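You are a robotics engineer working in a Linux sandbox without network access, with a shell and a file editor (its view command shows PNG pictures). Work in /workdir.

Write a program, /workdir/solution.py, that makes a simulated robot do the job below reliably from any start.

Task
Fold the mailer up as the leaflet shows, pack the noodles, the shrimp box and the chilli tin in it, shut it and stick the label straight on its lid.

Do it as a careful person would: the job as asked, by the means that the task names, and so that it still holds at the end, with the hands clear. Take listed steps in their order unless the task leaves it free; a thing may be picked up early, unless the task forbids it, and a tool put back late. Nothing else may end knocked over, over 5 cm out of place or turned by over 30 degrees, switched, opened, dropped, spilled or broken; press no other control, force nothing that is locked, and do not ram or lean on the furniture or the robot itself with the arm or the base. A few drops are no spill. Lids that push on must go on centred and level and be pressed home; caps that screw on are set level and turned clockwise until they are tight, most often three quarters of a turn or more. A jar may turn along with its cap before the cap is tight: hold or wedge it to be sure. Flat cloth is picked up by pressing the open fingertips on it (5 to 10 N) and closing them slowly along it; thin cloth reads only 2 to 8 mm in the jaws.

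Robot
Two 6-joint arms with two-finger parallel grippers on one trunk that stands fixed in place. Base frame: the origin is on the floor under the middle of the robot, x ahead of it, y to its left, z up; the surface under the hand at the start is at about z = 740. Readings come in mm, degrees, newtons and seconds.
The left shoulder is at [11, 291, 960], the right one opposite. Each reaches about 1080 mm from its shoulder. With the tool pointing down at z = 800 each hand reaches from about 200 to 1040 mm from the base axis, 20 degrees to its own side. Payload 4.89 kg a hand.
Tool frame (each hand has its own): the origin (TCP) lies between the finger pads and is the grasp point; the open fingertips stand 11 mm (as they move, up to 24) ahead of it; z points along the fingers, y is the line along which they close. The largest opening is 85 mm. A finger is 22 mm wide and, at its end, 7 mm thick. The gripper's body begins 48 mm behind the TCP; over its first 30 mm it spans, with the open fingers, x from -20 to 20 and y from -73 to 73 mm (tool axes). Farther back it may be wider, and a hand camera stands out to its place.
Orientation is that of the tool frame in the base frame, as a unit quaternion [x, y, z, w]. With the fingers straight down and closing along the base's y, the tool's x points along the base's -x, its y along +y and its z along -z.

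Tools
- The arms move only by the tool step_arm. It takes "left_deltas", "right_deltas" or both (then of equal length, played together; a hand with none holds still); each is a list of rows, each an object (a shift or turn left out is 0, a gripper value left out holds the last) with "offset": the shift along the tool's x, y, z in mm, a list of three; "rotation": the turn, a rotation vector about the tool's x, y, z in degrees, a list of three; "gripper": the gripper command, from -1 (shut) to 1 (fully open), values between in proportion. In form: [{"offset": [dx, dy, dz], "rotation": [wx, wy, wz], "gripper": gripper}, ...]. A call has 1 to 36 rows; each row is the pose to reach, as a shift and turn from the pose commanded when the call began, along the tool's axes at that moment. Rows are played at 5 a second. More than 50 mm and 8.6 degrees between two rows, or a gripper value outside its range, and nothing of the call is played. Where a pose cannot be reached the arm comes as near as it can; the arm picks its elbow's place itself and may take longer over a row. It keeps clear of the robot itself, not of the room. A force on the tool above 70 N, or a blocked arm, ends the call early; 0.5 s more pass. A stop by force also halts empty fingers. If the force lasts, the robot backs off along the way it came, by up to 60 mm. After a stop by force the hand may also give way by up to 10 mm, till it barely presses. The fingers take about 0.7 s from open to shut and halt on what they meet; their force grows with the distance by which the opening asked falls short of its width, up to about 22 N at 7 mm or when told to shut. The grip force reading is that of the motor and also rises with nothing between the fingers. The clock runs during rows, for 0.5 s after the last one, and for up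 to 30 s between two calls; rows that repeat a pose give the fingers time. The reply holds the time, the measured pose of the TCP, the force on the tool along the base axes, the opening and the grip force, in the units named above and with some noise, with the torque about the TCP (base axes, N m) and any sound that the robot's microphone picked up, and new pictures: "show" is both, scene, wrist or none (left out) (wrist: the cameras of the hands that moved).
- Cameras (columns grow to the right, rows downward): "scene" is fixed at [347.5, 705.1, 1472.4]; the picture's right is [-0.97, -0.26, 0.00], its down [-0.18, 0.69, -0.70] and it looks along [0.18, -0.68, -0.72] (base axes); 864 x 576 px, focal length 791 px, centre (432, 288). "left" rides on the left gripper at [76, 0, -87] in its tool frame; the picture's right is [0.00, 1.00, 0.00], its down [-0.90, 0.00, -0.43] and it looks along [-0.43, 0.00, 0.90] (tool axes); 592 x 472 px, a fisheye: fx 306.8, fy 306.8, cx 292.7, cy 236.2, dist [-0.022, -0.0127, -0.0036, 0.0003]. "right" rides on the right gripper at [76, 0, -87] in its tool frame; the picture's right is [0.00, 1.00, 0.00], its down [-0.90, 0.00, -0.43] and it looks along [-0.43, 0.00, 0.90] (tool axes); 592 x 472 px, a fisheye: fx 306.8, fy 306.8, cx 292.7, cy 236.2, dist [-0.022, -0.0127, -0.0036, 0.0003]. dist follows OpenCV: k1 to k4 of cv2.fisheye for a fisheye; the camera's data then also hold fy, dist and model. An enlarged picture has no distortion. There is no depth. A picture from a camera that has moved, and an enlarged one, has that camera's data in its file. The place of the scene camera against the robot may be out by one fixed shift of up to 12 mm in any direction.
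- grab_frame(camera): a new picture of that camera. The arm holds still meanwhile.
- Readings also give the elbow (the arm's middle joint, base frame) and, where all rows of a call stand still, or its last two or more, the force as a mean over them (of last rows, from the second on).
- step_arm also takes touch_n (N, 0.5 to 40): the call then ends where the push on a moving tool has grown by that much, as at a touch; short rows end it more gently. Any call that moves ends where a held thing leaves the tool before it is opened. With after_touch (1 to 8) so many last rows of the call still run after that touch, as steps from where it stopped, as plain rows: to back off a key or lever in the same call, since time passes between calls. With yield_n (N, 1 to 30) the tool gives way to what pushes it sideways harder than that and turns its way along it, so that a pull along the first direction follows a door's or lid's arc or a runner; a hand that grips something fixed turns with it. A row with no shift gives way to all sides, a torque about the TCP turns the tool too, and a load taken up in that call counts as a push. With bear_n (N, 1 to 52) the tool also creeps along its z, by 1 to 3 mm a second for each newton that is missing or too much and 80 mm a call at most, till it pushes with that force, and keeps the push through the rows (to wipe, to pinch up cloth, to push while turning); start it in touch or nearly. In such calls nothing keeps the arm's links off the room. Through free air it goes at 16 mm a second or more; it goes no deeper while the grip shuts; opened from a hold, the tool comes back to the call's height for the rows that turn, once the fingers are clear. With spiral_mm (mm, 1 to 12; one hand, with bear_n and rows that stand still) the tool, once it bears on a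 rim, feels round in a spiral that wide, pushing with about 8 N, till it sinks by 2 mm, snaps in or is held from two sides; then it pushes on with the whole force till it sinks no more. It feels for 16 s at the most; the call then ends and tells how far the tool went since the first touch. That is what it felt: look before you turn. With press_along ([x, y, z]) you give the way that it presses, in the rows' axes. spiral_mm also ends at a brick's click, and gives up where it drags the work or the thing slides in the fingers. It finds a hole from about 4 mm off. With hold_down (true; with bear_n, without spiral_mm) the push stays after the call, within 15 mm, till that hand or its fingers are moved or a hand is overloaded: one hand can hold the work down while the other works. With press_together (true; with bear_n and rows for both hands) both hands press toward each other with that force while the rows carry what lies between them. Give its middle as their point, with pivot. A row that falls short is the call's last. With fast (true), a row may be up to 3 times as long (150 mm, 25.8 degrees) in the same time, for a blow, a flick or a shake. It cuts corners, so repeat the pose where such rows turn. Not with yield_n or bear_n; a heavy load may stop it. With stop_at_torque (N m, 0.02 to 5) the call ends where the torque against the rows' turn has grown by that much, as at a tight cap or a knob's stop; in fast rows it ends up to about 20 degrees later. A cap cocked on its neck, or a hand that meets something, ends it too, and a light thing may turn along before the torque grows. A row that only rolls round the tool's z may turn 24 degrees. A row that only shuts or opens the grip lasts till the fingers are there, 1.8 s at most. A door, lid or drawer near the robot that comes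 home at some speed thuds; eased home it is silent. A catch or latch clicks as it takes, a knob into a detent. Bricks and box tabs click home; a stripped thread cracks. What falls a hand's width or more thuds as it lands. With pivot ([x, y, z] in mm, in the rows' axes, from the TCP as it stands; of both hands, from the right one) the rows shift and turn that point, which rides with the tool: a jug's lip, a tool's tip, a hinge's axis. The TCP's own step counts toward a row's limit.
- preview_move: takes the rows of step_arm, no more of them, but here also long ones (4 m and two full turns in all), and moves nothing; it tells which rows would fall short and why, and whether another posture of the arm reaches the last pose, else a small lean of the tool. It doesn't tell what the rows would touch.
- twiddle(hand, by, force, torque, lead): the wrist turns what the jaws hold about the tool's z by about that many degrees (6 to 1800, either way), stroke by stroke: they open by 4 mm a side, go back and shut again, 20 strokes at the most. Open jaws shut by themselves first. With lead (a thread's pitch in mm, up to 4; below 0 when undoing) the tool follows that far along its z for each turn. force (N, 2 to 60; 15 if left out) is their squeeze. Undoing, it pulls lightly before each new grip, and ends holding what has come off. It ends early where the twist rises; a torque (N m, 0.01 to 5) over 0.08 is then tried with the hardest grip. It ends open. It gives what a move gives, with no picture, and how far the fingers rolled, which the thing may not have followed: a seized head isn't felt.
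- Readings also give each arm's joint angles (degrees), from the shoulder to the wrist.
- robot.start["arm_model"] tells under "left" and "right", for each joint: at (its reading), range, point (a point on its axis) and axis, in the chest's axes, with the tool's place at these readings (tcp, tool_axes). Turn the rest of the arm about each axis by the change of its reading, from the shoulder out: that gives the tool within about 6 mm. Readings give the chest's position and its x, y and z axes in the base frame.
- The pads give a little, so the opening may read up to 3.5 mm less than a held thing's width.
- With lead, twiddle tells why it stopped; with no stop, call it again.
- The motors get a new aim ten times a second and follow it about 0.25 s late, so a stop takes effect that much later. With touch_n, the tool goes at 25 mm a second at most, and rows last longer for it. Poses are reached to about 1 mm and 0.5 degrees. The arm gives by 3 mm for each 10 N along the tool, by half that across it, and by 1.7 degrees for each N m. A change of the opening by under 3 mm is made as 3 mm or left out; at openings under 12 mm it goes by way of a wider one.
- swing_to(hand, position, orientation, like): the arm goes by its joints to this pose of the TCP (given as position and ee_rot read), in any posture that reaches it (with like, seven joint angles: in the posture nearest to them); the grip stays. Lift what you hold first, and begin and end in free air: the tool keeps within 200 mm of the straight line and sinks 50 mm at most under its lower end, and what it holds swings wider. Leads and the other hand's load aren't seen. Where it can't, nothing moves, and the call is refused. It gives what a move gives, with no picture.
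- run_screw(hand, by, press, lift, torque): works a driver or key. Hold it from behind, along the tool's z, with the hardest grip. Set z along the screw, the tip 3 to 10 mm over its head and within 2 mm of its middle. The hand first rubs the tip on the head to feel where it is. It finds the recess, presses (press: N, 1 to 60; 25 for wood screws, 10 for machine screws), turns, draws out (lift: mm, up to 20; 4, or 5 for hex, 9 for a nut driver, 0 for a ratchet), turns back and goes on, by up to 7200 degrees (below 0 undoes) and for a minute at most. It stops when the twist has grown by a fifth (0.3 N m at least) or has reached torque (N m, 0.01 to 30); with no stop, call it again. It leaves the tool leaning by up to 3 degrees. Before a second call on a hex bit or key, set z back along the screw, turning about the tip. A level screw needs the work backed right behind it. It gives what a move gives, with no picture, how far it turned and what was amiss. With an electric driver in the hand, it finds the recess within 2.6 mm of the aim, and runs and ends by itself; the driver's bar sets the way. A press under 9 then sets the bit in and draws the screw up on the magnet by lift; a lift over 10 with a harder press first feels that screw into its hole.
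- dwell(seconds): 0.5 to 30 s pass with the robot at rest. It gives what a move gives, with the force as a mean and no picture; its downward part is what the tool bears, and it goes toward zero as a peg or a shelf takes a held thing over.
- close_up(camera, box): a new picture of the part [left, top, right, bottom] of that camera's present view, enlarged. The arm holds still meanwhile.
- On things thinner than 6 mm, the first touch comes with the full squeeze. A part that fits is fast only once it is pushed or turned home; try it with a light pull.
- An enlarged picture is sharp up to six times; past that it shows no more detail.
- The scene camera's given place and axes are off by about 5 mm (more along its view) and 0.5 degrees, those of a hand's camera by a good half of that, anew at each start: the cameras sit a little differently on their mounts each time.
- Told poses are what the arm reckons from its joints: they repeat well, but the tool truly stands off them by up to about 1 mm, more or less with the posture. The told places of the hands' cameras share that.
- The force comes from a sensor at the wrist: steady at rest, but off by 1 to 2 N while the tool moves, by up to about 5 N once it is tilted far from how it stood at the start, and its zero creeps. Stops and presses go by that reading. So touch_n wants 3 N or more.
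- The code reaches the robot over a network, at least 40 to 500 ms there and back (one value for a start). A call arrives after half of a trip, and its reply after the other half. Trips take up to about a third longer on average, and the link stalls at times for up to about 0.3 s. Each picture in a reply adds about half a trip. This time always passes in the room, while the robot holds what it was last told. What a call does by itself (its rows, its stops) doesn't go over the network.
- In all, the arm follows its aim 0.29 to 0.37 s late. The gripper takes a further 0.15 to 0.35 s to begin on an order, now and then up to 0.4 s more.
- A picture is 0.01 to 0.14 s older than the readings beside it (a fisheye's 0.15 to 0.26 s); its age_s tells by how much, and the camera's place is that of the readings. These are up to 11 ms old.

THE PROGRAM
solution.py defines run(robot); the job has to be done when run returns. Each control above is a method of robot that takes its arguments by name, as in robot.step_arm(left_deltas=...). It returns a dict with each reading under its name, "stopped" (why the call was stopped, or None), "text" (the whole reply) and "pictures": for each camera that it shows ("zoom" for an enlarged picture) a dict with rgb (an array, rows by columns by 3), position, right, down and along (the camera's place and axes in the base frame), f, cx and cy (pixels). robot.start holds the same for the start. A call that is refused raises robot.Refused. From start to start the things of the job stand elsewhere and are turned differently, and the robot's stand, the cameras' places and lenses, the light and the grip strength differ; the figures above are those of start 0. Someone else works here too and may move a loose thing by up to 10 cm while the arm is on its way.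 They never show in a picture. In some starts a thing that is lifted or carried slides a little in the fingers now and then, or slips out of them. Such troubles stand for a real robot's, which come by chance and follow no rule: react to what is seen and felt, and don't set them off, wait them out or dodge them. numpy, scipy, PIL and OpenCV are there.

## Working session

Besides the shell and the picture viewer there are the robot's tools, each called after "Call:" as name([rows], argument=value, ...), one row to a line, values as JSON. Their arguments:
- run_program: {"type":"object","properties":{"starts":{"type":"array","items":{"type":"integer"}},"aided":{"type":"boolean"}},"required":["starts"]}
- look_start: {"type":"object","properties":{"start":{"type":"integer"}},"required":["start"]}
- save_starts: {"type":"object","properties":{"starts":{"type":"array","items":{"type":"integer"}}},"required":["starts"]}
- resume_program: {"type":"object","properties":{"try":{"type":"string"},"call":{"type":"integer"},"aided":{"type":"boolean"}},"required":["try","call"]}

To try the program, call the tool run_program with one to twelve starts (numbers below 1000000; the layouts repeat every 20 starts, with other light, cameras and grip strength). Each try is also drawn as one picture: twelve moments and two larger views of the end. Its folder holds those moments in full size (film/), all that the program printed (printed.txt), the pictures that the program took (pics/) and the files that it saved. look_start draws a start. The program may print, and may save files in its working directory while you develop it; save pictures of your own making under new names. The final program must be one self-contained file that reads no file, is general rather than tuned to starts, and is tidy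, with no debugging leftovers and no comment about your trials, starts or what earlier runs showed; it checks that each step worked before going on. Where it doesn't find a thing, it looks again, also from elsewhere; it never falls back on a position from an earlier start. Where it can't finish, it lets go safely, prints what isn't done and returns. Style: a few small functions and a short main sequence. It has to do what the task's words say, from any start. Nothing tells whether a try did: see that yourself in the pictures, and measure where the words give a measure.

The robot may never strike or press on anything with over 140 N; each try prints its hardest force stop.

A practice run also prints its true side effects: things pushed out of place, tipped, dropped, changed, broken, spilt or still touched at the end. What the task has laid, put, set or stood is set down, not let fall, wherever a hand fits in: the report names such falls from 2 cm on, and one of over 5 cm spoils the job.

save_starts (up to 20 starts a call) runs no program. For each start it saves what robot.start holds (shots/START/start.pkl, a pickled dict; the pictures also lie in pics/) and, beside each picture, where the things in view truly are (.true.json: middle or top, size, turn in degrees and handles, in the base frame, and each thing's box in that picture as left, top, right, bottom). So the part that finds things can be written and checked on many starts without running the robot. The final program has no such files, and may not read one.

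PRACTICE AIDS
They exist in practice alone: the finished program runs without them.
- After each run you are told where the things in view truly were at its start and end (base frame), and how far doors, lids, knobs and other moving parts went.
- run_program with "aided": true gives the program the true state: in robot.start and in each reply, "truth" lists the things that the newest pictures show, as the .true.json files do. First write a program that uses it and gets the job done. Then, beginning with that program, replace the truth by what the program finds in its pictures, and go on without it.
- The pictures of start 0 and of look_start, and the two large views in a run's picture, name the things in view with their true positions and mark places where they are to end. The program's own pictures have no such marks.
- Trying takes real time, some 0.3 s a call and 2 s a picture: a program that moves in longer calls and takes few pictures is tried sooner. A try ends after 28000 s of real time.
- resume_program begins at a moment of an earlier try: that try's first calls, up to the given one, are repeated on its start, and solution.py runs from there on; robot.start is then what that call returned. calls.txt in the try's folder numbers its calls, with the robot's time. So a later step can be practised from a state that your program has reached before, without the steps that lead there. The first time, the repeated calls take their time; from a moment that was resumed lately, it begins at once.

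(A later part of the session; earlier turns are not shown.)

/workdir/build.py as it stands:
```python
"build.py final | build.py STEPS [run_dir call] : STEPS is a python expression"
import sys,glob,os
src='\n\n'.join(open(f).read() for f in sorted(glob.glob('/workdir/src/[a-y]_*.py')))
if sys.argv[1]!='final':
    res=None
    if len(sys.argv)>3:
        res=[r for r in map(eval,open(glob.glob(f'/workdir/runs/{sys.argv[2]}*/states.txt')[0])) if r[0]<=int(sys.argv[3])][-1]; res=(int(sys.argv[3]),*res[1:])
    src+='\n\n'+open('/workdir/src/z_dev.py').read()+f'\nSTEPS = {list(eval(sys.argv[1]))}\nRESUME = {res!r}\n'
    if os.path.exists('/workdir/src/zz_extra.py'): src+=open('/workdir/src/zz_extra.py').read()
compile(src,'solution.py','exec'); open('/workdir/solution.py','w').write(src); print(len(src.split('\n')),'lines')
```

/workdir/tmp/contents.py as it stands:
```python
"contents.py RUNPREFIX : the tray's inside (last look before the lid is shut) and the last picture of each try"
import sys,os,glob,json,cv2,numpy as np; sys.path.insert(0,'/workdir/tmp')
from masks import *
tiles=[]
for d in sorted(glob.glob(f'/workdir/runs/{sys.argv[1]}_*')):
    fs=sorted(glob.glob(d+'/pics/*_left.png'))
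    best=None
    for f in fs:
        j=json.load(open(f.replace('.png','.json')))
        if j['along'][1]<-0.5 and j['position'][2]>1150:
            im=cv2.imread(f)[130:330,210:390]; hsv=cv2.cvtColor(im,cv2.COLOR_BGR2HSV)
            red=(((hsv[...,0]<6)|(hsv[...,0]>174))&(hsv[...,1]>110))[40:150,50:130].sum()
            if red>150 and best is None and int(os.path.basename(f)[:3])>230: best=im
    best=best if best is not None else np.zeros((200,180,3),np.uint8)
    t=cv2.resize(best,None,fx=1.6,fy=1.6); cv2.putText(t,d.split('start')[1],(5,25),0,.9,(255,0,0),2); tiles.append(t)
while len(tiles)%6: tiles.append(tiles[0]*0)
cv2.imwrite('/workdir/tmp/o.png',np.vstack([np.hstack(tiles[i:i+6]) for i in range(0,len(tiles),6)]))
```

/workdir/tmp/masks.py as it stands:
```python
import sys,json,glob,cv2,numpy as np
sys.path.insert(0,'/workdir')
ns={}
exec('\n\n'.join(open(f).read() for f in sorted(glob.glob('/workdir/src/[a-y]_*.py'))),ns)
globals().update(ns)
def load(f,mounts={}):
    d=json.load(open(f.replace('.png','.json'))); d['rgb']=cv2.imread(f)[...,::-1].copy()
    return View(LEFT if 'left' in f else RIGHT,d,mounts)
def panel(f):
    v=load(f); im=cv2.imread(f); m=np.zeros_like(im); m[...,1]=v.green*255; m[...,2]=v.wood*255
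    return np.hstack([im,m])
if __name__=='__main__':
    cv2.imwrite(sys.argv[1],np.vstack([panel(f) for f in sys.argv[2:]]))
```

Call:
run_program(starts=[152,154,155,159,160,161,168,173])

```text
start 152: the program ran to its end; ended at 837 s after 338 calls; force stops 0; side effects: none; picture: runs/119_start152/film.png
truly, at the start (base frame, mm): mailer middle [568.0, 31.0, 741.0], turned -65.0 degrees; noodles middle [752.0, -364.0, 758.0], turned -97.0 degrees; mailer inside top [571.0, 33.0, 743.0], turned -65.0 degrees; shrimp box middle [666.0, -345.0, 758.0], turned -102.0 degrees; chilli tin middle [579.0, -336.0, 758.0], turned -99.0 degrees; label middle [636.0, 401.0, 815.0], turned -71.0 degrees; goods board middle [666.0, -350.0, 745.0], turned -99.0 degrees; mailer left outer wall middle [511.0, 154.0, 741.0], turned to 0.0 degrees (shut 90.0, open 0.0); mailer left wall top middle [495.0, 190.0, 741.0], turned to 0.0 degrees (shut 90.0, open 0.0); mailer left back ear middle [604.0, 183.0, 741.0], turned to 0.0 degrees (shut 90.0, open 0.0); mailer left inner wall middle [478.0, 226.0, 741.0], turned to 0.0 degrees (shut 90.0, open 0.0); mailer left front ear middle [429.0, 102.0, 741.0], turned to -0.0 degrees (shut 90.0, open 0.0); mailer right inner wall middle [657.0, -163.0, 741.0], turned to 0.0 degrees (shut 90.0, open 0.0); mailer back wall middle [657.0, 72.0, 741.0], turned to -0.0 degrees (shut 90.0, open 0.0); mailer left lid wing middle [697.0, 217.0, 741.0], turned to 0.0 degrees (shut 90.0, open 0.0); mailer right wall top middle [641.0, -128.0, 741.0], turned to 0.0 degrees (shut 90.0, open 0.0)
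truly, at the end (base frame, mm): label middle [574.0, 21.0, 814.0], turned -91.0 degrees; mailer right wall top middle [574.0, -52.0, 814.0], turned to 93.0 degrees (shut 90.0, open 0.0); mailer left wall top middle [576.0, 138.0, 814.0], turned to 93.2 degrees (shut 90.0, open 0.0); mailer right lid wing middle [576.0, -41.0, 785.0], turned to 94.9 degrees (shut 90.0, open 0.0); mailer left lid wing middle [577.0, 128.0, 785.0], turned to 94.6 degrees (shut 90.0, open 0.0); mailer right outer wall middle [574.0, -55.0, 778.0], turned to 89.6 degrees (shut 90.0, open 0.0); mailer left outer wall middle [576.0, 142.0, 778.0], turned to 89.6 degrees (shut 90.0, open 0.0); mailer right inner wall middle [574.0, -48.0, 778.0], turned to 86.4 degrees (shut 90.0, open 0.0); mailer lid middle [576.0, 43.0, 812.0], turned to 91.5 degrees (shut 90.0, open 0.0); mailer back wall middle [636.0, 43.0, 778.0], turned to 90.7 degrees (shut 90.0, open 0.0); mailer front wall middle [513.0, 44.0, 778.0], turned to 89.4 degrees (shut 90.0, open 0.0); label feeder middle [671.0, 413.0, 777.0], turned -71.0 degrees; goods board middle [666.0, -350.0, 745.0], turned -99.0 degrees
truly, parts that move: mailer left outer wall turns from 90 (shut) to 0 (open) degrees: 0 at the start, 0 to 90.4 on the way, 89.6 at the end; mailer left wall top turns from 90 (shut) to 0 (open) degrees: 0 at the start, 0 to 98.9 on the way, 93.2 at the end; mailer left back ear turns from 90 (shut) to 0 (open) degrees: 0 at the start, -45.4 to 172 on the way, 89.6 at the end; mailer left inner wall turns from 90 (shut) to 0 (open) degrees: 0 at the start, 0 to 108.3 on the way, 86.2 at the end; mailer left front ear turns from 90 (shut) to 0 (open) degrees: -0 at the start, -69.7 to 163.9 on the way, 89.6 at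 the end; mailer right inner wall turns from 90 (shut) to 0 (open) degrees: 0 at the start, 0 to 110.5 on the way, 86.4 at the end; mailer back wall turns from 90 (shut) to 0 (open) degrees: -0 at the start, -0 to 153 on the way, 90.7 at the end; mailer left lid wing turns from 90 (shut) to 0 (open) degrees: 0 at the start, -0.9 to 172 on the way, 94.6 at the end
338 smooth_label() end call 338 t 835.0

start 154: the program ran to its end; ended at 819 s after 387 calls; force stops 0; side effects: none; picture: runs/119_start154/film.png
truly, at the start (base frame, mm): mailer middle [453.0, 35.0, 741.0], turned -79.0 degrees; noodles middle [645.0, -292.0, 758.0], turned -87.0 degrees; mailer inside top [457.0, 36.0, 743.0], turned -79.0 degrees; shrimp box middle [557.0, -290.0, 758.0], turned -92.0 degrees; chilli tin middle [469.0, -297.0, 758.0], turned -89.0 degrees; label middle [548.0, 468.0, 815.0], turned -103.0 degrees; mailer left lid wing middle [623.0, 184.0, 741.0], turned to 0.0 degrees (shut 90.0, open 0.0); label feeder middle [584.0, 460.0, 777.0], turned -103.0 degrees; mailer tuck flap middle [735.0, 89.0, 741.0], turned to -0.0 degrees (shut 90.0, open 0.0); mailer left back ear middle [525.0, 174.0, 741.0], turned to 0.0 degrees (shut 90.0, open 0.0); mailer lid middle [644.0, 72.0, 741.0], turned to -0.0 degrees (shut 90.0, open 0.0); mailer right inner wall middle [494.0, -175.0, 741.0], turned to 0.0 degrees (shut 90.0, open 0.0); goods board middle [557.0, -295.0, 745.0], turned -89.0 degrees; mailer right wall top middle [486.0, -137.0, 741.0], turned to 0.0 degrees (shut 90.0, open 0.0); mailer right outer wall middle [479.0, -97.0, 741.0], turned to 0.0 degrees (shut 90.0, open 0.0); mailer back wall middle [550.0, 54.0, 741.0], turned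 to -0.0 degrees (shut 90.0, open 0.0)
truly, at the end (base frame, mm): mailer middle [502.0, 94.0, 741.0], turned -89.0 degrees; label middle [503.0, 71.0, 814.0], turned -90.0 degrees; mailer right wall top middle [504.0, -2.0, 814.0], turned to 93.2 degrees (shut 90.0, open 0.0); mailer left wall top middle [501.0, 189.0, 814.0], turned to 93.2 degrees (shut 90.0, open 0.0); mailer right lid wing middle [506.0, 9.0, 785.0], turned to 94.2 degrees (shut 90.0, open 0.0); mailer left lid wing middle [502.0, 178.0, 785.0], turned to 94.4 degrees (shut 90.0, open 0.0); mailer right outer wall middle [504.0, -5.0, 778.0], turned to 89.6 degrees (shut 90.0, open 0.0); mailer left outer wall middle [500.0, 192.0, 778.0], turned to 89.6 degrees (shut 90.0, open 0.0); mailer right inner wall middle [504.0, 2.0, 778.0], turned to 86.3 degrees (shut 90.0, open 0.0); mailer left inner wall middle [501.0, 185.0, 778.0], turned to 86.2 degrees (shut 90.0, open 0.0); mailer lid middle [503.0, 94.0, 812.0], turned to 91.5 degrees (shut 90.0, open 0.0); mailer back wall middle [563.0, 95.0, 778.0], turned to 90.7 degrees (shut 90.0, open 0.0); mailer front wall middle [440.0, 92.0, 778.0], turned to 89.4 degrees (shut 90.0, open 0.0); label feeder middle [584.0, 460.0, 777.0], turned -103.0 degrees; goods board middle [557.0, -295.0, 745.0], turned -89.0 degrees
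truly, parts that move: mailer left lid wing turns from 90 (shut) to 0 (open) degrees: 0 at the start, 0 to 172 on the way, 94.4 at the end; mailer tuck flap turns from 90 (shut) to 0 (open) degrees: -0 at the start, -0 to 109.9 on the way, 88.1 at the end; mailer left back ear turns from 90 (shut) to 0 (open) degrees: 0 at the start, -49 to 172 on the way, 89.6 at the end; mailer lid turns from 90 (shut) to 0 (open) degrees: -0 at the start, -11.3 to 91.5 on the way, 91.5 at the end; mailer right inner wall turns from 90 (shut) to 0 (open) degrees: 0 at the start, 0 to 110.7 on the way, 86.3 at the end; mailer right wall top turns from 90 (shut) to 0 (open) degrees: 0 at the start, -0.2 to 99.2 on the way, 93.2 at the end; mailer right outer wall turns from 90 (shut) to 0 (open) degrees: 0 at the start, 0 to 90.3 on the way, 89.6 at the end; mailer back wall turns from 90 (shut) to 0 (open) degrees: -0 at the start, -0 to 154 on the way, 90.7 at the end
46 fold_back(470,) Trouble: the card slipped from the fingers.
220 pack('noodles',) Trouble: the noodles slipped from the fingers.
387 smooth_label() end call 387 t 818.1

start 155: the program ran to its end; ended at 741 s after 336 calls; force stops 0; side effects: none; picture: runs/119_start155/film.png
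truly, at the start (base frame, mm): mailer middle [442.0, 99.0, 741.0], turned -79.0 degrees; noodles middle [649.0, -266.0, 758.0], turned -86.0 degrees; mailer inside top [446.0, 100.0, 743.0], turned -79.0 degrees; shrimp box middle [560.0, -265.0, 758.0], turned -91.0 degrees; chilli tin middle [473.0, -273.0, 758.0], turned -88.0 degrees; label middle [586.0, 450.0, 815.0], turned -78.0 degrees; mailer left lid wing middle [610.0, 250.0, 741.0], turned to 0.0 degrees (shut 90.0, open 0.0); mailer left back ear middle [512.0, 239.0, 741.0], turned to 0.0 degrees (shut 90.0, open 0.0); label feeder middle [622.0, 458.0, 777.0], turned -78.0 degrees; mailer lid middle [632.0, 138.0, 741.0], turned to -0.0 degrees (shut 90.0, open 0.0); mailer back wall middle [538.0, 119.0, 741.0], turned to -0.0 degrees (shut 90.0, open 0.0); mailer left wall top middle [407.0, 271.0, 741.0], turned to 0.0 degrees (shut 90.0, open 0.0); mailer left outer wall middle [415.0, 232.0, 741.0], turned to 0.0 degrees (shut 90.0, open 0.0); mailer tuck flap middle [723.0, 156.0, 741.0], turned to -0.0 degrees (shut 90.0, open 0.0); mailer left inner wall middle [399.0, 309.0, 741.0], turned to 0.0 degrees (shut 90.0, open 0.0); goods board middle [561.0, -270.0, 745.0], turned -88.0 degrees
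truly, at the end (base frame, mm): label middle [503.0, 85.0, 814.0], turned -90.0 degrees; mailer right wall top middle [502.0, 11.0, 814.0], turned to 93.3 degrees (shut 90.0, open 0.0); mailer left wall top middle [500.0, 201.0, 814.0], turned to 93.2 degrees (shut 90.0, open 0.0); mailer right lid wing middle [503.0, 21.0, 785.0], turned to 93.9 degrees (shut 90.0, open 0.0); mailer left lid wing middle [502.0, 191.0, 785.0], turned to 94.2 degrees (shut 90.0, open 0.0); mailer right outer wall middle [502.0, 8.0, 778.0], turned to 89.6 degrees (shut 90.0, open 0.0); mailer right inner wall middle [502.0, 15.0, 778.0], turned to 86.2 degrees (shut 90.0, open 0.0); mailer left outer wall middle [500.0, 205.0, 778.0], turned to 89.6 degrees (shut 90.0, open 0.0); mailer lid middle [501.0, 106.0, 812.0], turned to 91.5 degrees (shut 90.0, open 0.0); mailer left inner wall middle [500.0, 198.0, 778.0], turned to 86.2 degrees (shut 90.0, open 0.0); mailer back wall middle [562.0, 107.0, 778.0], turned to 90.7 degrees (shut 90.0, open 0.0); mailer front wall middle [439.0, 106.0, 778.0], turned to 89.4 degrees (shut 90.0, open 0.0); mailer tuck flap middle [442.0, 106.0, 777.0], turned to 88.1 degrees (shut 90.0, open 0.0); label feeder middle [623.0, 458.0, 777.0], turned -79.0 degrees; goods board middle [561.0, -270.0, 745.0], turned -88.0 degrees
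truly, parts that move: mailer left lid wing turns from 90 (shut) to 0 (open) degrees: 0 at the start, -1.5 to 172 on the way, 94.2 at the end; mailer left back ear turns from 90 (shut) to 0 (open) degrees: 0 at the start, -49.8 to 172 on the way, 89.6 at the end; mailer lid turns from 90 (shut) to 0 (open) degrees: -0 at the start, -12 to 91.5 on the way, 91.5 at the end; mailer back wall turns from 90 (shut) to 0 (open) degrees: -0 at the start, -0 to 154.2 on the way, 90.7 at the end; mailer left wall top turns from 90 (shut) to 0 (open) degrees: 0 at the start, 0 to 98.3 on the way, 93.2 at the end; mailer left outer wall turns from 90 (shut) to 0 (open) degrees: 0 at the start, 0 to 90.3 on the way, 89.6 at the end; mailer tuck flap turns from 90 (shut) to 0 (open) degrees: -0 at the start, -0 to 113 on the way, 88.1 at the end; mailer left inner wall turns from 90 (shut) to 0 (open) degrees: 0 at the start, 0 to 106.2 on the way, 86.2 at the end
336 smooth_label() end call 336 t 739.7

start 159: the program ran to its end; ended at 816 s after 344 calls; force stops 0; side effects: none; picture: runs/119_start159/film.png
truly, at the start (base frame, mm): mailer middle [529.0, 116.0, 741.0], turned -87.0 degrees; noodles middle [700.0, -257.0, 758.0], turned -72.0 degrees; mailer inside top [533.0, 116.0, 743.0], turned -87.0 degrees; shrimp box middle [614.0, -277.0, 758.0], turned -77.0 degrees; chilli tin middle [531.0, -307.0, 758.0], turned -74.0 degrees; label middle [615.0, 493.0, 815.0], turned -111.0 degrees; mailer left lid wing middle [718.0, 240.0, 741.0], turned to 0.0 degrees (shut 90.0, open 0.0); mailer left back ear middle [620.0, 243.0, 741.0], turned to 0.0 degrees (shut 90.0, open 0.0); goods board middle [615.0, -282.0, 745.0], turned -74.0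 degrees; mailer left outer wall middle [523.0, 251.0, 741.0], turned to 0.0 degrees (shut 90.0, open 0.0); mailer left wall top middle [521.0, 291.0, 741.0], turned to 0.0 degrees (shut 90.0, open 0.0); label feeder middle [649.0, 479.0, 777.0], turned -111.0 degrees; mailer lid middle [723.0, 126.0, 741.0], turned to 0.0 degrees (shut 90.0, open 0.0); mailer back wall middle [627.0, 121.0, 741.0], turned to -0.0 degrees (shut 90.0, open 0.0); mailer left inner wall middle [519.0, 330.0, 741.0], turned to 0.0 degrees (shut 90.0, open 0.0); mailer tuck flap middle [816.0, 130.0, 741.0], turned to -0.0 degrees (shut 90.0, open 0.0)
truly, at the end (base frame, mm): label middle [524.0, 94.0, 814.0], turned -90.0 degrees; mailer left wall top middle [523.0, 210.0, 814.0], turned to 93.1 degrees (shut 90.0, open 0.0); mailer right wall top middle [525.0, 20.0, 814.0], turned to 92.8 degrees (shut 90.0, open 0.0); mailer left lid wing middle [525.0, 200.0, 785.0], turned to 94.7 degrees (shut 90.0, open 0.0); mailer right lid wing middle [526.0, 30.0, 785.0], turned to 94.3 degrees (shut 90.0, open 0.0); mailer left outer wall middle [523.0, 214.0, 778.0], turned to 89.6 degrees (shut 90.0, open 0.0); mailer right outer wall middle [525.0, 17.0, 778.0], turned to 89.6 degrees (shut 90.0, open 0.0); mailer left inner wall middle [523.0, 207.0, 778.0], turned to 86.3 degrees (shut 90.0, open 0.0); mailer right inner wall middle [525.0, 24.0, 778.0], turned to 86.6 degrees (shut 90.0, open 0.0); mailer lid middle [525.0, 115.0, 812.0], turned to 91.5 degrees (shut 90.0, open 0.0); mailer back wall middle [585.0, 116.0, 778.0], turned to 90.7 degrees (shut 90.0, open 0.0); mailer front wall middle [462.0, 114.0, 778.0], turned to 89.4 degrees (shut 90.0, open 0.0); label feeder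 middle [649.0, 479.0, 777.0], turned -111.0 degrees; goods board middle [616.0, -282.0, 745.0], turned -74.0 degrees
truly, parts that move: mailer left lid wing turns from 90 (shut) to 0 (open) degrees: 0 at the start, -0.1 to 172 on the way, 94.7 at the end; mailer left back ear turns from 90 (shut) to 0 (open) degrees: 0 at the start, -48.1 to 171.6 on the way, 89.6 at the end; mailer left outer wall turns from 90 (shut) to 0 (open) degrees: 0 at the start, 0 to 90.4 on the way, 89.6 at the end; mailer left wall top turns from 90 (shut) to 0 (open) degrees: 0 at the start, 0 to 99.3 on the way, 93.1 at the end; mailer lid turns from 90 (shut) to 0 (open) degrees: 0 at the start, -11.3 to 91.5 on the way, 91.5 at the end; mailer back wall turns from 90 (shut) to 0 (open) degrees: -0 at the start, -0 to 153.8 on the way, 90.7 at the end; mailer left inner wall turns from 90 (shut) to 0 (open) degrees: 0 at the start, 0 to 110.1 on the way, 86.3 at the end; mailer tuck flap turns from 90 (shut) to 0 (open) degrees: -0 at the start, -0 to 113.4 on the way, 88.1 at the end
344 smooth_label() end call 344 t 813.9

start 160: the program ran to its end; ended at 758 s after 336 calls; force stops 0; side effects: none; picture: runs/119_start160/film.png
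truly, at the start (base frame, mm): mailer middle [443.0, -2.0, 741.0], turned -93.0 degrees; noodles middle [568.0, -365.0, 758.0], turned -83.0 degrees; mailer inside top [447.0, -2.0, 743.0], turned -93.0 degrees; shrimp box middle [480.0, -368.0, 758.0], turned -88.0 degrees; chilli tin middle [393.0, -381.0, 758.0], turned -85.0 degrees; label middle [519.0, 289.0, 815.0], turned -57.0 degrees; goods board middle [480.0, -373.0, 745.0], turned -85.0 degrees; mailer left back ear middle [547.0, 115.0, 741.0], turned to 0.0 degrees (shut 90.0, open 0.0); mailer left lid wing middle [644.0, 101.0, 741.0], turned to 0.0 degrees (shut 90.0, open 0.0); mailer left outer wall middle [451.0, 133.0, 741.0], turned to 0.0 degrees (shut 90.0, open 0.0); mailer left wall top middle [453.0, 172.0, 741.0], turned to 0.0 degrees (shut 90.0, open 0.0); mailer back wall middle [541.0, -8.0, 741.0], turned to -0.0 degrees (shut 90.0, open 0.0); mailer left inner wall middle [456.0, 212.0, 741.0], turned to 0.0 degrees (shut 90.0, open 0.0); label feeder middle [549.0, 310.0, 777.0], turned -57.0 degrees; mailer lid middle [637.0, -14.0, 741.0], turned to -0.0 degrees (shut 90.0, open 0.0); mailer right inner wall middle [430.0, -216.0, 741.0], turned to 0.0 degrees (shut 90.0, open 0.0)
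truly, at the end (base frame, mm): label middle [502.0, -48.0, 814.0], turned -89.0 degrees; mailer right wall top middle [502.0, -120.0, 814.0], turned to 93.3 degrees (shut 90.0, open 0.0); mailer left wall top middle [499.0, 70.0, 814.0], turned to 93.3 degrees (shut 90.0, open 0.0); mailer right lid wing middle [504.0, -110.0, 785.0], turned to 94.3 degrees (shut 90.0, open 0.0); mailer left lid wing middle [501.0, 60.0, 785.0], turned to 93.8 degrees (shut 90.0, open 0.0); mailer right outer wall middle [502.0, -123.0, 778.0], turned to 89.6 degrees (shut 90.0, open 0.0); mailer left outer wall middle [499.0, 74.0, 778.0], turned to 89.6 degrees (shut 90.0, open 0.0); mailer right inner wall middle [502.0, -116.0, 778.0], turned to 86.2 degrees (shut 90.0, open 0.0); mailer lid middle [501.0, -25.0, 812.0], turned to 91.5 degrees (shut 90.0, open 0.0); label feeder middle [549.0, 310.0, 777.0], turned -57.0 degrees; mailer back wall middle [562.0, -24.0, 778.0], turned to 90.7 degrees (shut 90.0, open 0.0); mailer front wall middle [439.0, -26.0, 778.0], turned to 89.4 degrees (shut 90.0, open 0.0); goods board middle [480.0, -373.0, 745.0], turned -85.0 degrees
truly, parts that move: mailer left back ear turns from 90 (shut) to 0 (open) degrees: 0 at the start, -45.1 to 172 on the way, 89.6 at the end; mailer left lid wing turns from 90 (shut) to 0 (open) degrees: 0 at the start, 0 to 172 on the way, 93.8 at the end; mailer left outer wall turns from 90 (shut) to 0 (open) degrees: 0 at the start, -0.7 to 90.4 on the way, 89.6 at the end; mailer left wall top turns from 90 (shut) to 0 (open) degrees: 0 at the start, 0 to 99 on the way, 93.3 at the end; mailer back wall turns from 90 (shut) to 0 (open) degrees: -0 at the start, -0 to 152.9 on the way, 90.7 at the end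; mailer left inner wall turns from 90 (shut) to 0 (open) degrees: 0 at the start, 0 to 110.4 on the way, 86.2 at the end; mailer lid turns from 90 (shut) to 0 (open) degrees: -0 at the start, -11.5 to 91.5 on the way, 91.5 at the end; mailer right inner wall turns from 90 (shut) to 0 (open) degrees: 0 at the start, 0 to 110.8 on the way, 86.2 at the end
336 smooth_label() end call 336 t 757.0

start 161: the program ran to its end; ended at 777 s after 344 calls; force stops 0; side effects: none; picture: runs/119_start161/film.png
truly, at the start (base frame, mm): mailer middle [505.0, 12.0, 741.0], turned -70.0 degrees; noodles middle [692.0, -309.0, 758.0], turned -64.0 degrees; mailer inside top [509.0, 13.0, 743.0], turned -70.0 degrees; shrimp box middle [610.0, -341.0, 758.0], turned -69.0 degrees; chilli tin middle [532.0, -381.0, 758.0], turned -66.0 degrees; label middle [640.0, 369.0, 815.0], turned -105.0 degrees; mailer left lid wing middle [647.0, 187.0, 741.0], turned to 0.0 degrees (shut 90.0, open 0.0); label feeder middle [676.0, 359.0, 777.0], turned -105.0 degrees; goods board middle [612.0, -345.0, 745.0], turned -66.0 degrees; mailer left back ear middle [553.0, 160.0, 741.0], turned to 0.0 degrees (shut 90.0, open 0.0); mailer lid middle [687.0, 80.0, 741.0], turned to -0.0 degrees (shut 90.0, open 0.0); mailer right inner wall middle [580.0, -189.0, 741.0], turned to 0.0 degrees (shut 90.0, open 0.0); mailer back wall middle [597.0, 46.0, 741.0], turned to -0.0 degrees (shut 90.0, open 0.0); mailer left wall top middle [444.0, 175.0, 741.0], turned to 0.0 degrees (shut 90.0, open 0.0); mailer left outer wall middle [458.0, 138.0, 741.0], turned to 0.0 degrees (shut 90.0, open 0.0); mailer tuck flap middle [774.0, 112.0, 741.0], turned to -0.0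 degrees (shut 90.0, open 0.0)
truly, at the end (base frame, mm): label middle [526.0, 8.0, 814.0], turned -90.0 degrees; mailer right wall top middle [525.0, -66.0, 814.0], turned to 93.0 degrees (shut 90.0, open 0.0); mailer left wall top middle [524.0, 124.0, 814.0], turned to 93.6 degrees (shut 90.0, open 0.0); mailer right lid wing middle [526.0, -56.0, 785.0], turned to 94.0 degrees (shut 90.0, open 0.0); mailer left lid wing middle [525.0, 114.0, 785.0], turned to 94.1 degrees (shut 90.0, open 0.0); mailer right outer wall middle [525.0, -69.0, 778.0], turned to 89.6 degrees (shut 90.0, open 0.0); mailer left outer wall middle [524.0, 128.0, 778.0], turned to 89.6 degrees (shut 90.0, open 0.0); mailer left inner wall middle [524.0, 121.0, 778.0], turned to 85.8 degrees (shut 90.0, open 0.0); mailer lid middle [525.0, 29.0, 812.0], turned to 91.5 degrees (shut 90.0, open 0.0); mailer back wall middle [585.0, 29.0, 778.0], turned to 90.7 degrees (shut 90.0, open 0.0); mailer front wall middle [462.0, 29.0, 778.0], turned to 89.4 degrees (shut 90.0, open 0.0); mailer tuck flap middle [465.0, 29.0, 777.0], turned to 88.1 degrees (shut 90.0, open 0.0); label feeder middle [676.0, 359.0, 777.0], turned -105.0 degrees; goods board middle [612.0, -346.0, 745.0], turned -66.0 degrees
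truly, parts that move: mailer left lid wing turns from 90 (shut) to 0 (open) degrees: 0 at the start, -0.3 to 172 on the way, 94.1 at the end; mailer left back ear turns from 90 (shut) to 0 (open) degrees: 0 at the start, -47.6 to 172 on the way, 89.6 at the end; mailer lid turns from 90 (shut) to 0 (open) degrees: -0 at the start, -12.5 to 91.5 on the way, 91.5 at the end; mailer right inner wall turns from 90 (shut) to 0 (open) degrees: 0 at the start, 0 to 109.8 on the way, 86.5 at the end; mailer back wall turns from 90 (shut) to 0 (open) degrees: -0 at the start, -0 to 153.6 on the way, 90.7 at the end; mailer left wall top turns from 90 (shut) to 0 (open) degrees: 0 at the start, 0 to 98.2 on the way, 93.6 at the end; mailer left outer wall turns from 90 (shut) to 0 (open) degrees: 0 at the start, 0 to 90.3 on the way, 89.6 at the end; mailer tuck flap turns from 90 (shut) to 0 (open) degrees: -0 at the start, -0 to 113 on the way, 88.1 at the end
344 smooth_label() end call 344 t 775.7

start 168: the program ran to its end; ended at 776 s after 342 calls; force stops 0; side effects: none; picture: runs/119_start168/film.png
truly, at the start (base frame, mm): mailer middle [440.0, 51.0, 741.0], turned -116.0 degrees; noodles middle [556.0, -299.0, 758.0], turned -93.0 degrees; mailer inside top [444.0, 49.0, 743.0], turned -116.0 degrees; shrimp box middle [469.0, -287.0, 758.0], turned -98.0 degrees; chilli tin middle [381.0, -284.0, 758.0], turned -95.0 degrees; label middle [532.0, 468.0, 815.0], turned -91.0 degrees; mailer left back ear middle [581.0, 119.0, 741.0], turned to 0.0 degrees (shut 90.0, open 0.0); mailer left wall top middle [517.0, 208.0, 741.0], turned to 0.0 degrees (shut 90.0, open 0.0); mailer left inner wall middle [534.0, 243.0, 741.0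], turned to 0.0 degrees (shut 90.0, open 0.0); mailer left outer wall middle [500.0, 172.0, 741.0], turned to 0.0 degrees (shut 90.0, open 0.0); mailer left lid wing middle [665.0, 68.0, 741.0], turned to 0.0 degrees (shut 90.0, open 0.0); mailer back wall middle [529.0, 8.0, 741.0], turned to -0.0 degrees (shut 90.0, open 0.0); goods board middle [468.0, -292.0, 745.0], turned -95.0 degrees; mailer left front ear middle [407.0, 204.0, 741.0], turned to -0.0 degrees (shut 90.0, open 0.0); mailer lid middle [615.0, -34.0, 741.0], turned to -0.0 degrees (shut 90.0, open 0.0); mailer right lid wing middle [565.0, -137.0, 741.0], turned to 0.0 degrees (shut 90.0, open 0.0)
truly, at the end (base frame, mm): label middle [505.0, 83.0, 814.0], turned -89.0 degrees; mailer right wall top middle [502.0, 11.0, 814.0], turned to 92.9 degrees (shut 90.0, open 0.0); mailer left wall top middle [500.0, 201.0, 814.0], turned to 93.0 degrees (shut 90.0, open 0.0); mailer right lid wing middle [504.0, 21.0, 785.0], turned to 94.3 degrees (shut 90.0, open 0.0); mailer left lid wing middle [501.0, 191.0, 785.0], turned to 93.8 degrees (shut 90.0, open 0.0); mailer right outer wall middle [502.0, 7.0, 778.0], turned to 89.6 degrees (shut 90.0, open 0.0); mailer right inner wall middle [502.0, 14.0, 778.0], turned to 86.6 degrees (shut 90.0, open 0.0); mailer left outer wall middle [500.0, 204.0, 778.0], turned to 89.6 degrees (shut 90.0, open 0.0); mailer lid middle [502.0, 106.0, 812.0], turned to 91.5 degrees (shut 90.0, open 0.0); mailer front wall middle [439.0, 105.0, 778.0], turned to 89.4 degrees (shut 90.0, open 0.0); mailer tuck flap middle [442.0, 105.0, 777.0], turned to 88.1 degrees (shut 90.0, open 0.0); mailer back wall middle [562.0, 107.0, 778.0], turned to 90.7 degrees (shut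 90.0, open 0.0); label feeder middle [570.0, 468.0, 777.0], turned -91.0 degrees; goods board middle [471.0, -292.0, 745.0], turned -95.0 degrees
truly, parts that move: mailer left back ear turns from 90 (shut) to 0 (open) degrees: 0 at the start, -47.1 to 172 on the way, 89.6 at the end; mailer left wall top turns from 90 (shut) to 0 (open) degrees: 0 at the start, 0 to 98.4 on the way, 93 at the end; mailer left inner wall turns from 90 (shut) to 0 (open) degrees: 0 at the start, 0 to 110.1 on the way, 86.4 at the end; mailer left outer wall turns from 90 (shut) to 0 (open) degrees: 0 at the start, 0 to 90.4 on the way, 89.6 at the end; mailer left lid wing turns from 90 (shut) to 0 (open) degrees: 0 at the start, 0 to 172 on the way, 93.8 at the end; mailer back wall turns from 90 (shut) to 0 (open) degrees: -0 at the start, -0 to 153.5 on the way, 90.7 at the end; mailer left front ear turns from 90 (shut) to 0 (open) degrees: -0 at the start, -70.5 to 165.7 on the way, 89.6 at the end; mailer lid turns from 90 (shut) to 0 (open) degrees: -0 at the start, -11.1 to 91.5 on the way, 91.5 at the end
342 smooth_label() end call 342 t 774.2

start 173: the program ran to its end; ended at 810 s after 348 calls; force stops 0; side effects: none; picture: runs/119_start173/film.png
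truly, at the start (base frame, mm): mailer middle [614.0, -86.0, 741.0], turned -103.0 degrees; noodles middle [747.0, -368.0, 758.0], turned -65.0 degrees; mailer inside top [618.0, -87.0, 743.0], turned -103.0 degrees; shrimp box middle [664.0, -399.0, 758.0], turned -70.0 degrees; chilli tin middle [585.0, -438.0, 758.0], turned -67.0 degrees; label middle [725.0, 303.0, 815.0], turned -94.0 degrees; mailer right inner wall middle [564.0, -294.0, 741.0], turned to 0.0 degrees (shut 90.0, open 0.0); mailer right wall top middle [573.0, -256.0, 741.0], turned to 0.0 degrees (shut 90.0, open 0.0); mailer left front ear middle [548.0, 56.0, 741.0], turned to -0.0 degrees (shut 90.0, open 0.0); mailer right outer wall middle [582.0, -217.0, 741.0], turned to 0.0 degrees (shut 90.0, open 0.0); mailer right front ear middle [491.0, -183.0, 741.0], turned to -0.0 degrees (shut 90.0, open 0.0); mailer left wall top middle [654.0, 84.0, 741.0], turned to 0.0 degrees (shut 90.0, open 0.0); mailer left inner wall middle [663.0, 122.0, 741.0], turned to 0.0 degrees (shut 90.0, open 0.0); goods board middle [666.0, -403.0, 745.0], turned -67.0 degrees; mailer left outer wall middle [645.0, 46.0, 741.0], turned to 0.0 degrees (shut 90.0, open 0.0); mailer right back ear middle [679.0, -227.0, 741.0], turned to 0.0 degrees (shut 90.0, open 0.0)
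truly, at the end (base frame, mm): label middle [623.0, -49.0, 814.0], turned -91.0 degrees; mailer left wall top middle [624.0, 69.0, 814.0], turned to 93.4 degrees (shut 90.0, open 0.0); mailer right wall top middle [624.0, -122.0, 814.0], turned to 92.8 degrees (shut 90.0, open 0.0); mailer left lid wing middle [626.0, 58.0, 785.0], turned to 94.5 degrees (shut 90.0, open 0.0); mailer right lid wing middle [626.0, -112.0, 785.0], turned to 94.2 degrees (shut 90.0, open 0.0); mailer left outer wall middle [624.0, 72.0, 778.0], turned to 89.6 degrees (shut 90.0, open 0.0); mailer right outer wall middle [624.0, -125.0, 778.0], turned to 89.6 degrees (shut 90.0, open 0.0); mailer left inner wall middle [624.0, 65.0, 778.0], turned to 86.0 degrees (shut 90.0, open 0.0); mailer right inner wall middle [624.0, -118.0, 778.0], turned to 86.6 degrees (shut 90.0, open 0.0); mailer lid middle [625.0, -27.0, 812.0], turned to 91.5 degrees (shut 90.0, open 0.0); mailer back wall middle [685.0, -26.0, 778.0], turned to 90.7 degrees (shut 90.0, open 0.0); mailer front wall middle [562.0, -27.0, 778.0], turned to 89.4 degrees (shut 90.0, open 0.0); mailer tuck flap middle [565.0, -27.0, 777.0], turned to 88.1 degrees (shut 90.0, open 0.0); label feeder middle [762.0, 300.0, 777.0], turned -94.0 degrees; goods board middle [666.0, -403.0, 745.0], turned -67.0 degrees
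truly, parts that move: mailer right inner wall turns from 90 (shut) to 0 (open) degrees: 0 at the start, 0 to 110.8 on the way, 86.6 at the end; mailer right wall top turns from 90 (shut) to 0 (open) degrees: 0 at the start, -0.2 to 99.2 on the way, 92.8 at the end; mailer left front ear turns from 90 (shut) to 0 (open) degrees: -0 at the start, -68.7 to 165.2 on the way, 89.6 at the end; mailer right outer wall turns from 90 (shut) to 0 (open) degrees: 0 at the start, 0 to 90.3 on the way, 89.6 at the end; mailer right front ear turns from 90 (shut) to 0 (open) degrees: -0 at the start, -68.7 to 165.9 on the way, 89.6 at the end; mailer left wall top turns from 90 (shut) to 0 (open) degrees: 0 at the start, 0 to 98.2 on the way, 93.4 at the end; mailer left inner wall turns from 90 (shut) to 0 (open) degrees: 0 at the start, 0 to 95.4 on the way, 86 at the end; mailer left outer wall turns from 90 (shut) to 0 (open) degrees: 0 at the start, 0 to 90.4 on the way, 89.6 at the end
348 smooth_label() end call 348 t 808.2
```

```bash
cd /workdir; for d in runs/119_*; do echo $d $(grep -c "heard: click" $d/log.txt) clicks; grep -E "holds noodles|Trouble|GAVE|misfit|thud|end call" $d/log.txt | cut -c1-150; done; python tmp/contents.py 119
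```

```text
runs/119_start152 2 clicks
  holds noodles tip h 13.0 [ 0.5 -1.1  1.2]
  holds noodles tip h 6.8 [ 1.8 -0.3 -1. ]
end call 338 t 835.0
runs/119_start154 2 clicks
Trouble: the card slipped from the fingers.
  holds noodles tip h 13.7 [ 0.6 -0.6  2.1]
Trouble: the noodles slipped from the fingers.
  holds noodles tip h 13.3 [ 1.  -0.2  1.5]
  holds noodles tip h 15.1 [ 0.9 -1.  -0.4]
end call 387 t 818.1
runs/119_start155 2 clicks
  holds noodles tip h 13.0 [ 1.   0.4 -0.2]
  holds noodles tip h 9.9 [ 1.4  2.1 -0.2]
end call 336 t 739.7
runs/119_start159 2 clicks
  holds noodles tip h 14.2 [0.6 0.5 1.2]
  holds noodles tip h 7.9 [2.5 1.5 0.9]
end call 344 t 813.9
runs/119_start160 2 clicks
  holds noodles tip h 14.0 [ 0.5 -0.1  1.5]
  holds noodles tip h 7.5 [1.4 0.4 0.4]
end call 336 t 757.0
runs/119_start161 2 clicks
  holds noodles tip h 13.8 [-0.7  0.1  5. ]
  holds noodles tip h 7.6 [1.7 0.7 0.4]
end call 344 t 775.7
runs/119_start168 2 clicks
  holds noodles tip h 13.9 [ 0.4 -0.3  0.2]
  holds noodles tip h 7.6 [-0.1  0.5  1.3]
end call 342 t 774.2
runs/119_start173 2 clicks
  holds noodles tip h 13.1 [0.3 0.1 0.5]
  holds noodles tip h 7.1 [ 0.7 -0.5  0.2]
end call 348 t 808.2
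```

```bash
cd /workdir && ls && python build.py final && awk 'length>120' solution.py | wc -l && wc -l solution.py && grep -n "open(\|import \|truth\|TODO\|debug" solution.py
```

```text
__pycache__
build.py
clr.py
common.py
dev.py
ears.py
ed.py
exp.py
exp_sides.py
kin.py
label.py
lib0.py
lid.py
lid_038.py
mk.sh
model.py
mont.py
pics
runs
shots
side.py
solution.py
src
start0
tmp
vis.py
1375 lines
0
1374 solution.py
6:import re
7:from contextlib import suppress
8:from functools import partial
9:from itertools import product
11:import cv2
12:import numpy as np
13:from scipy.optimize import least_squares
14:from scipy.spatial.transform import Rotation
```

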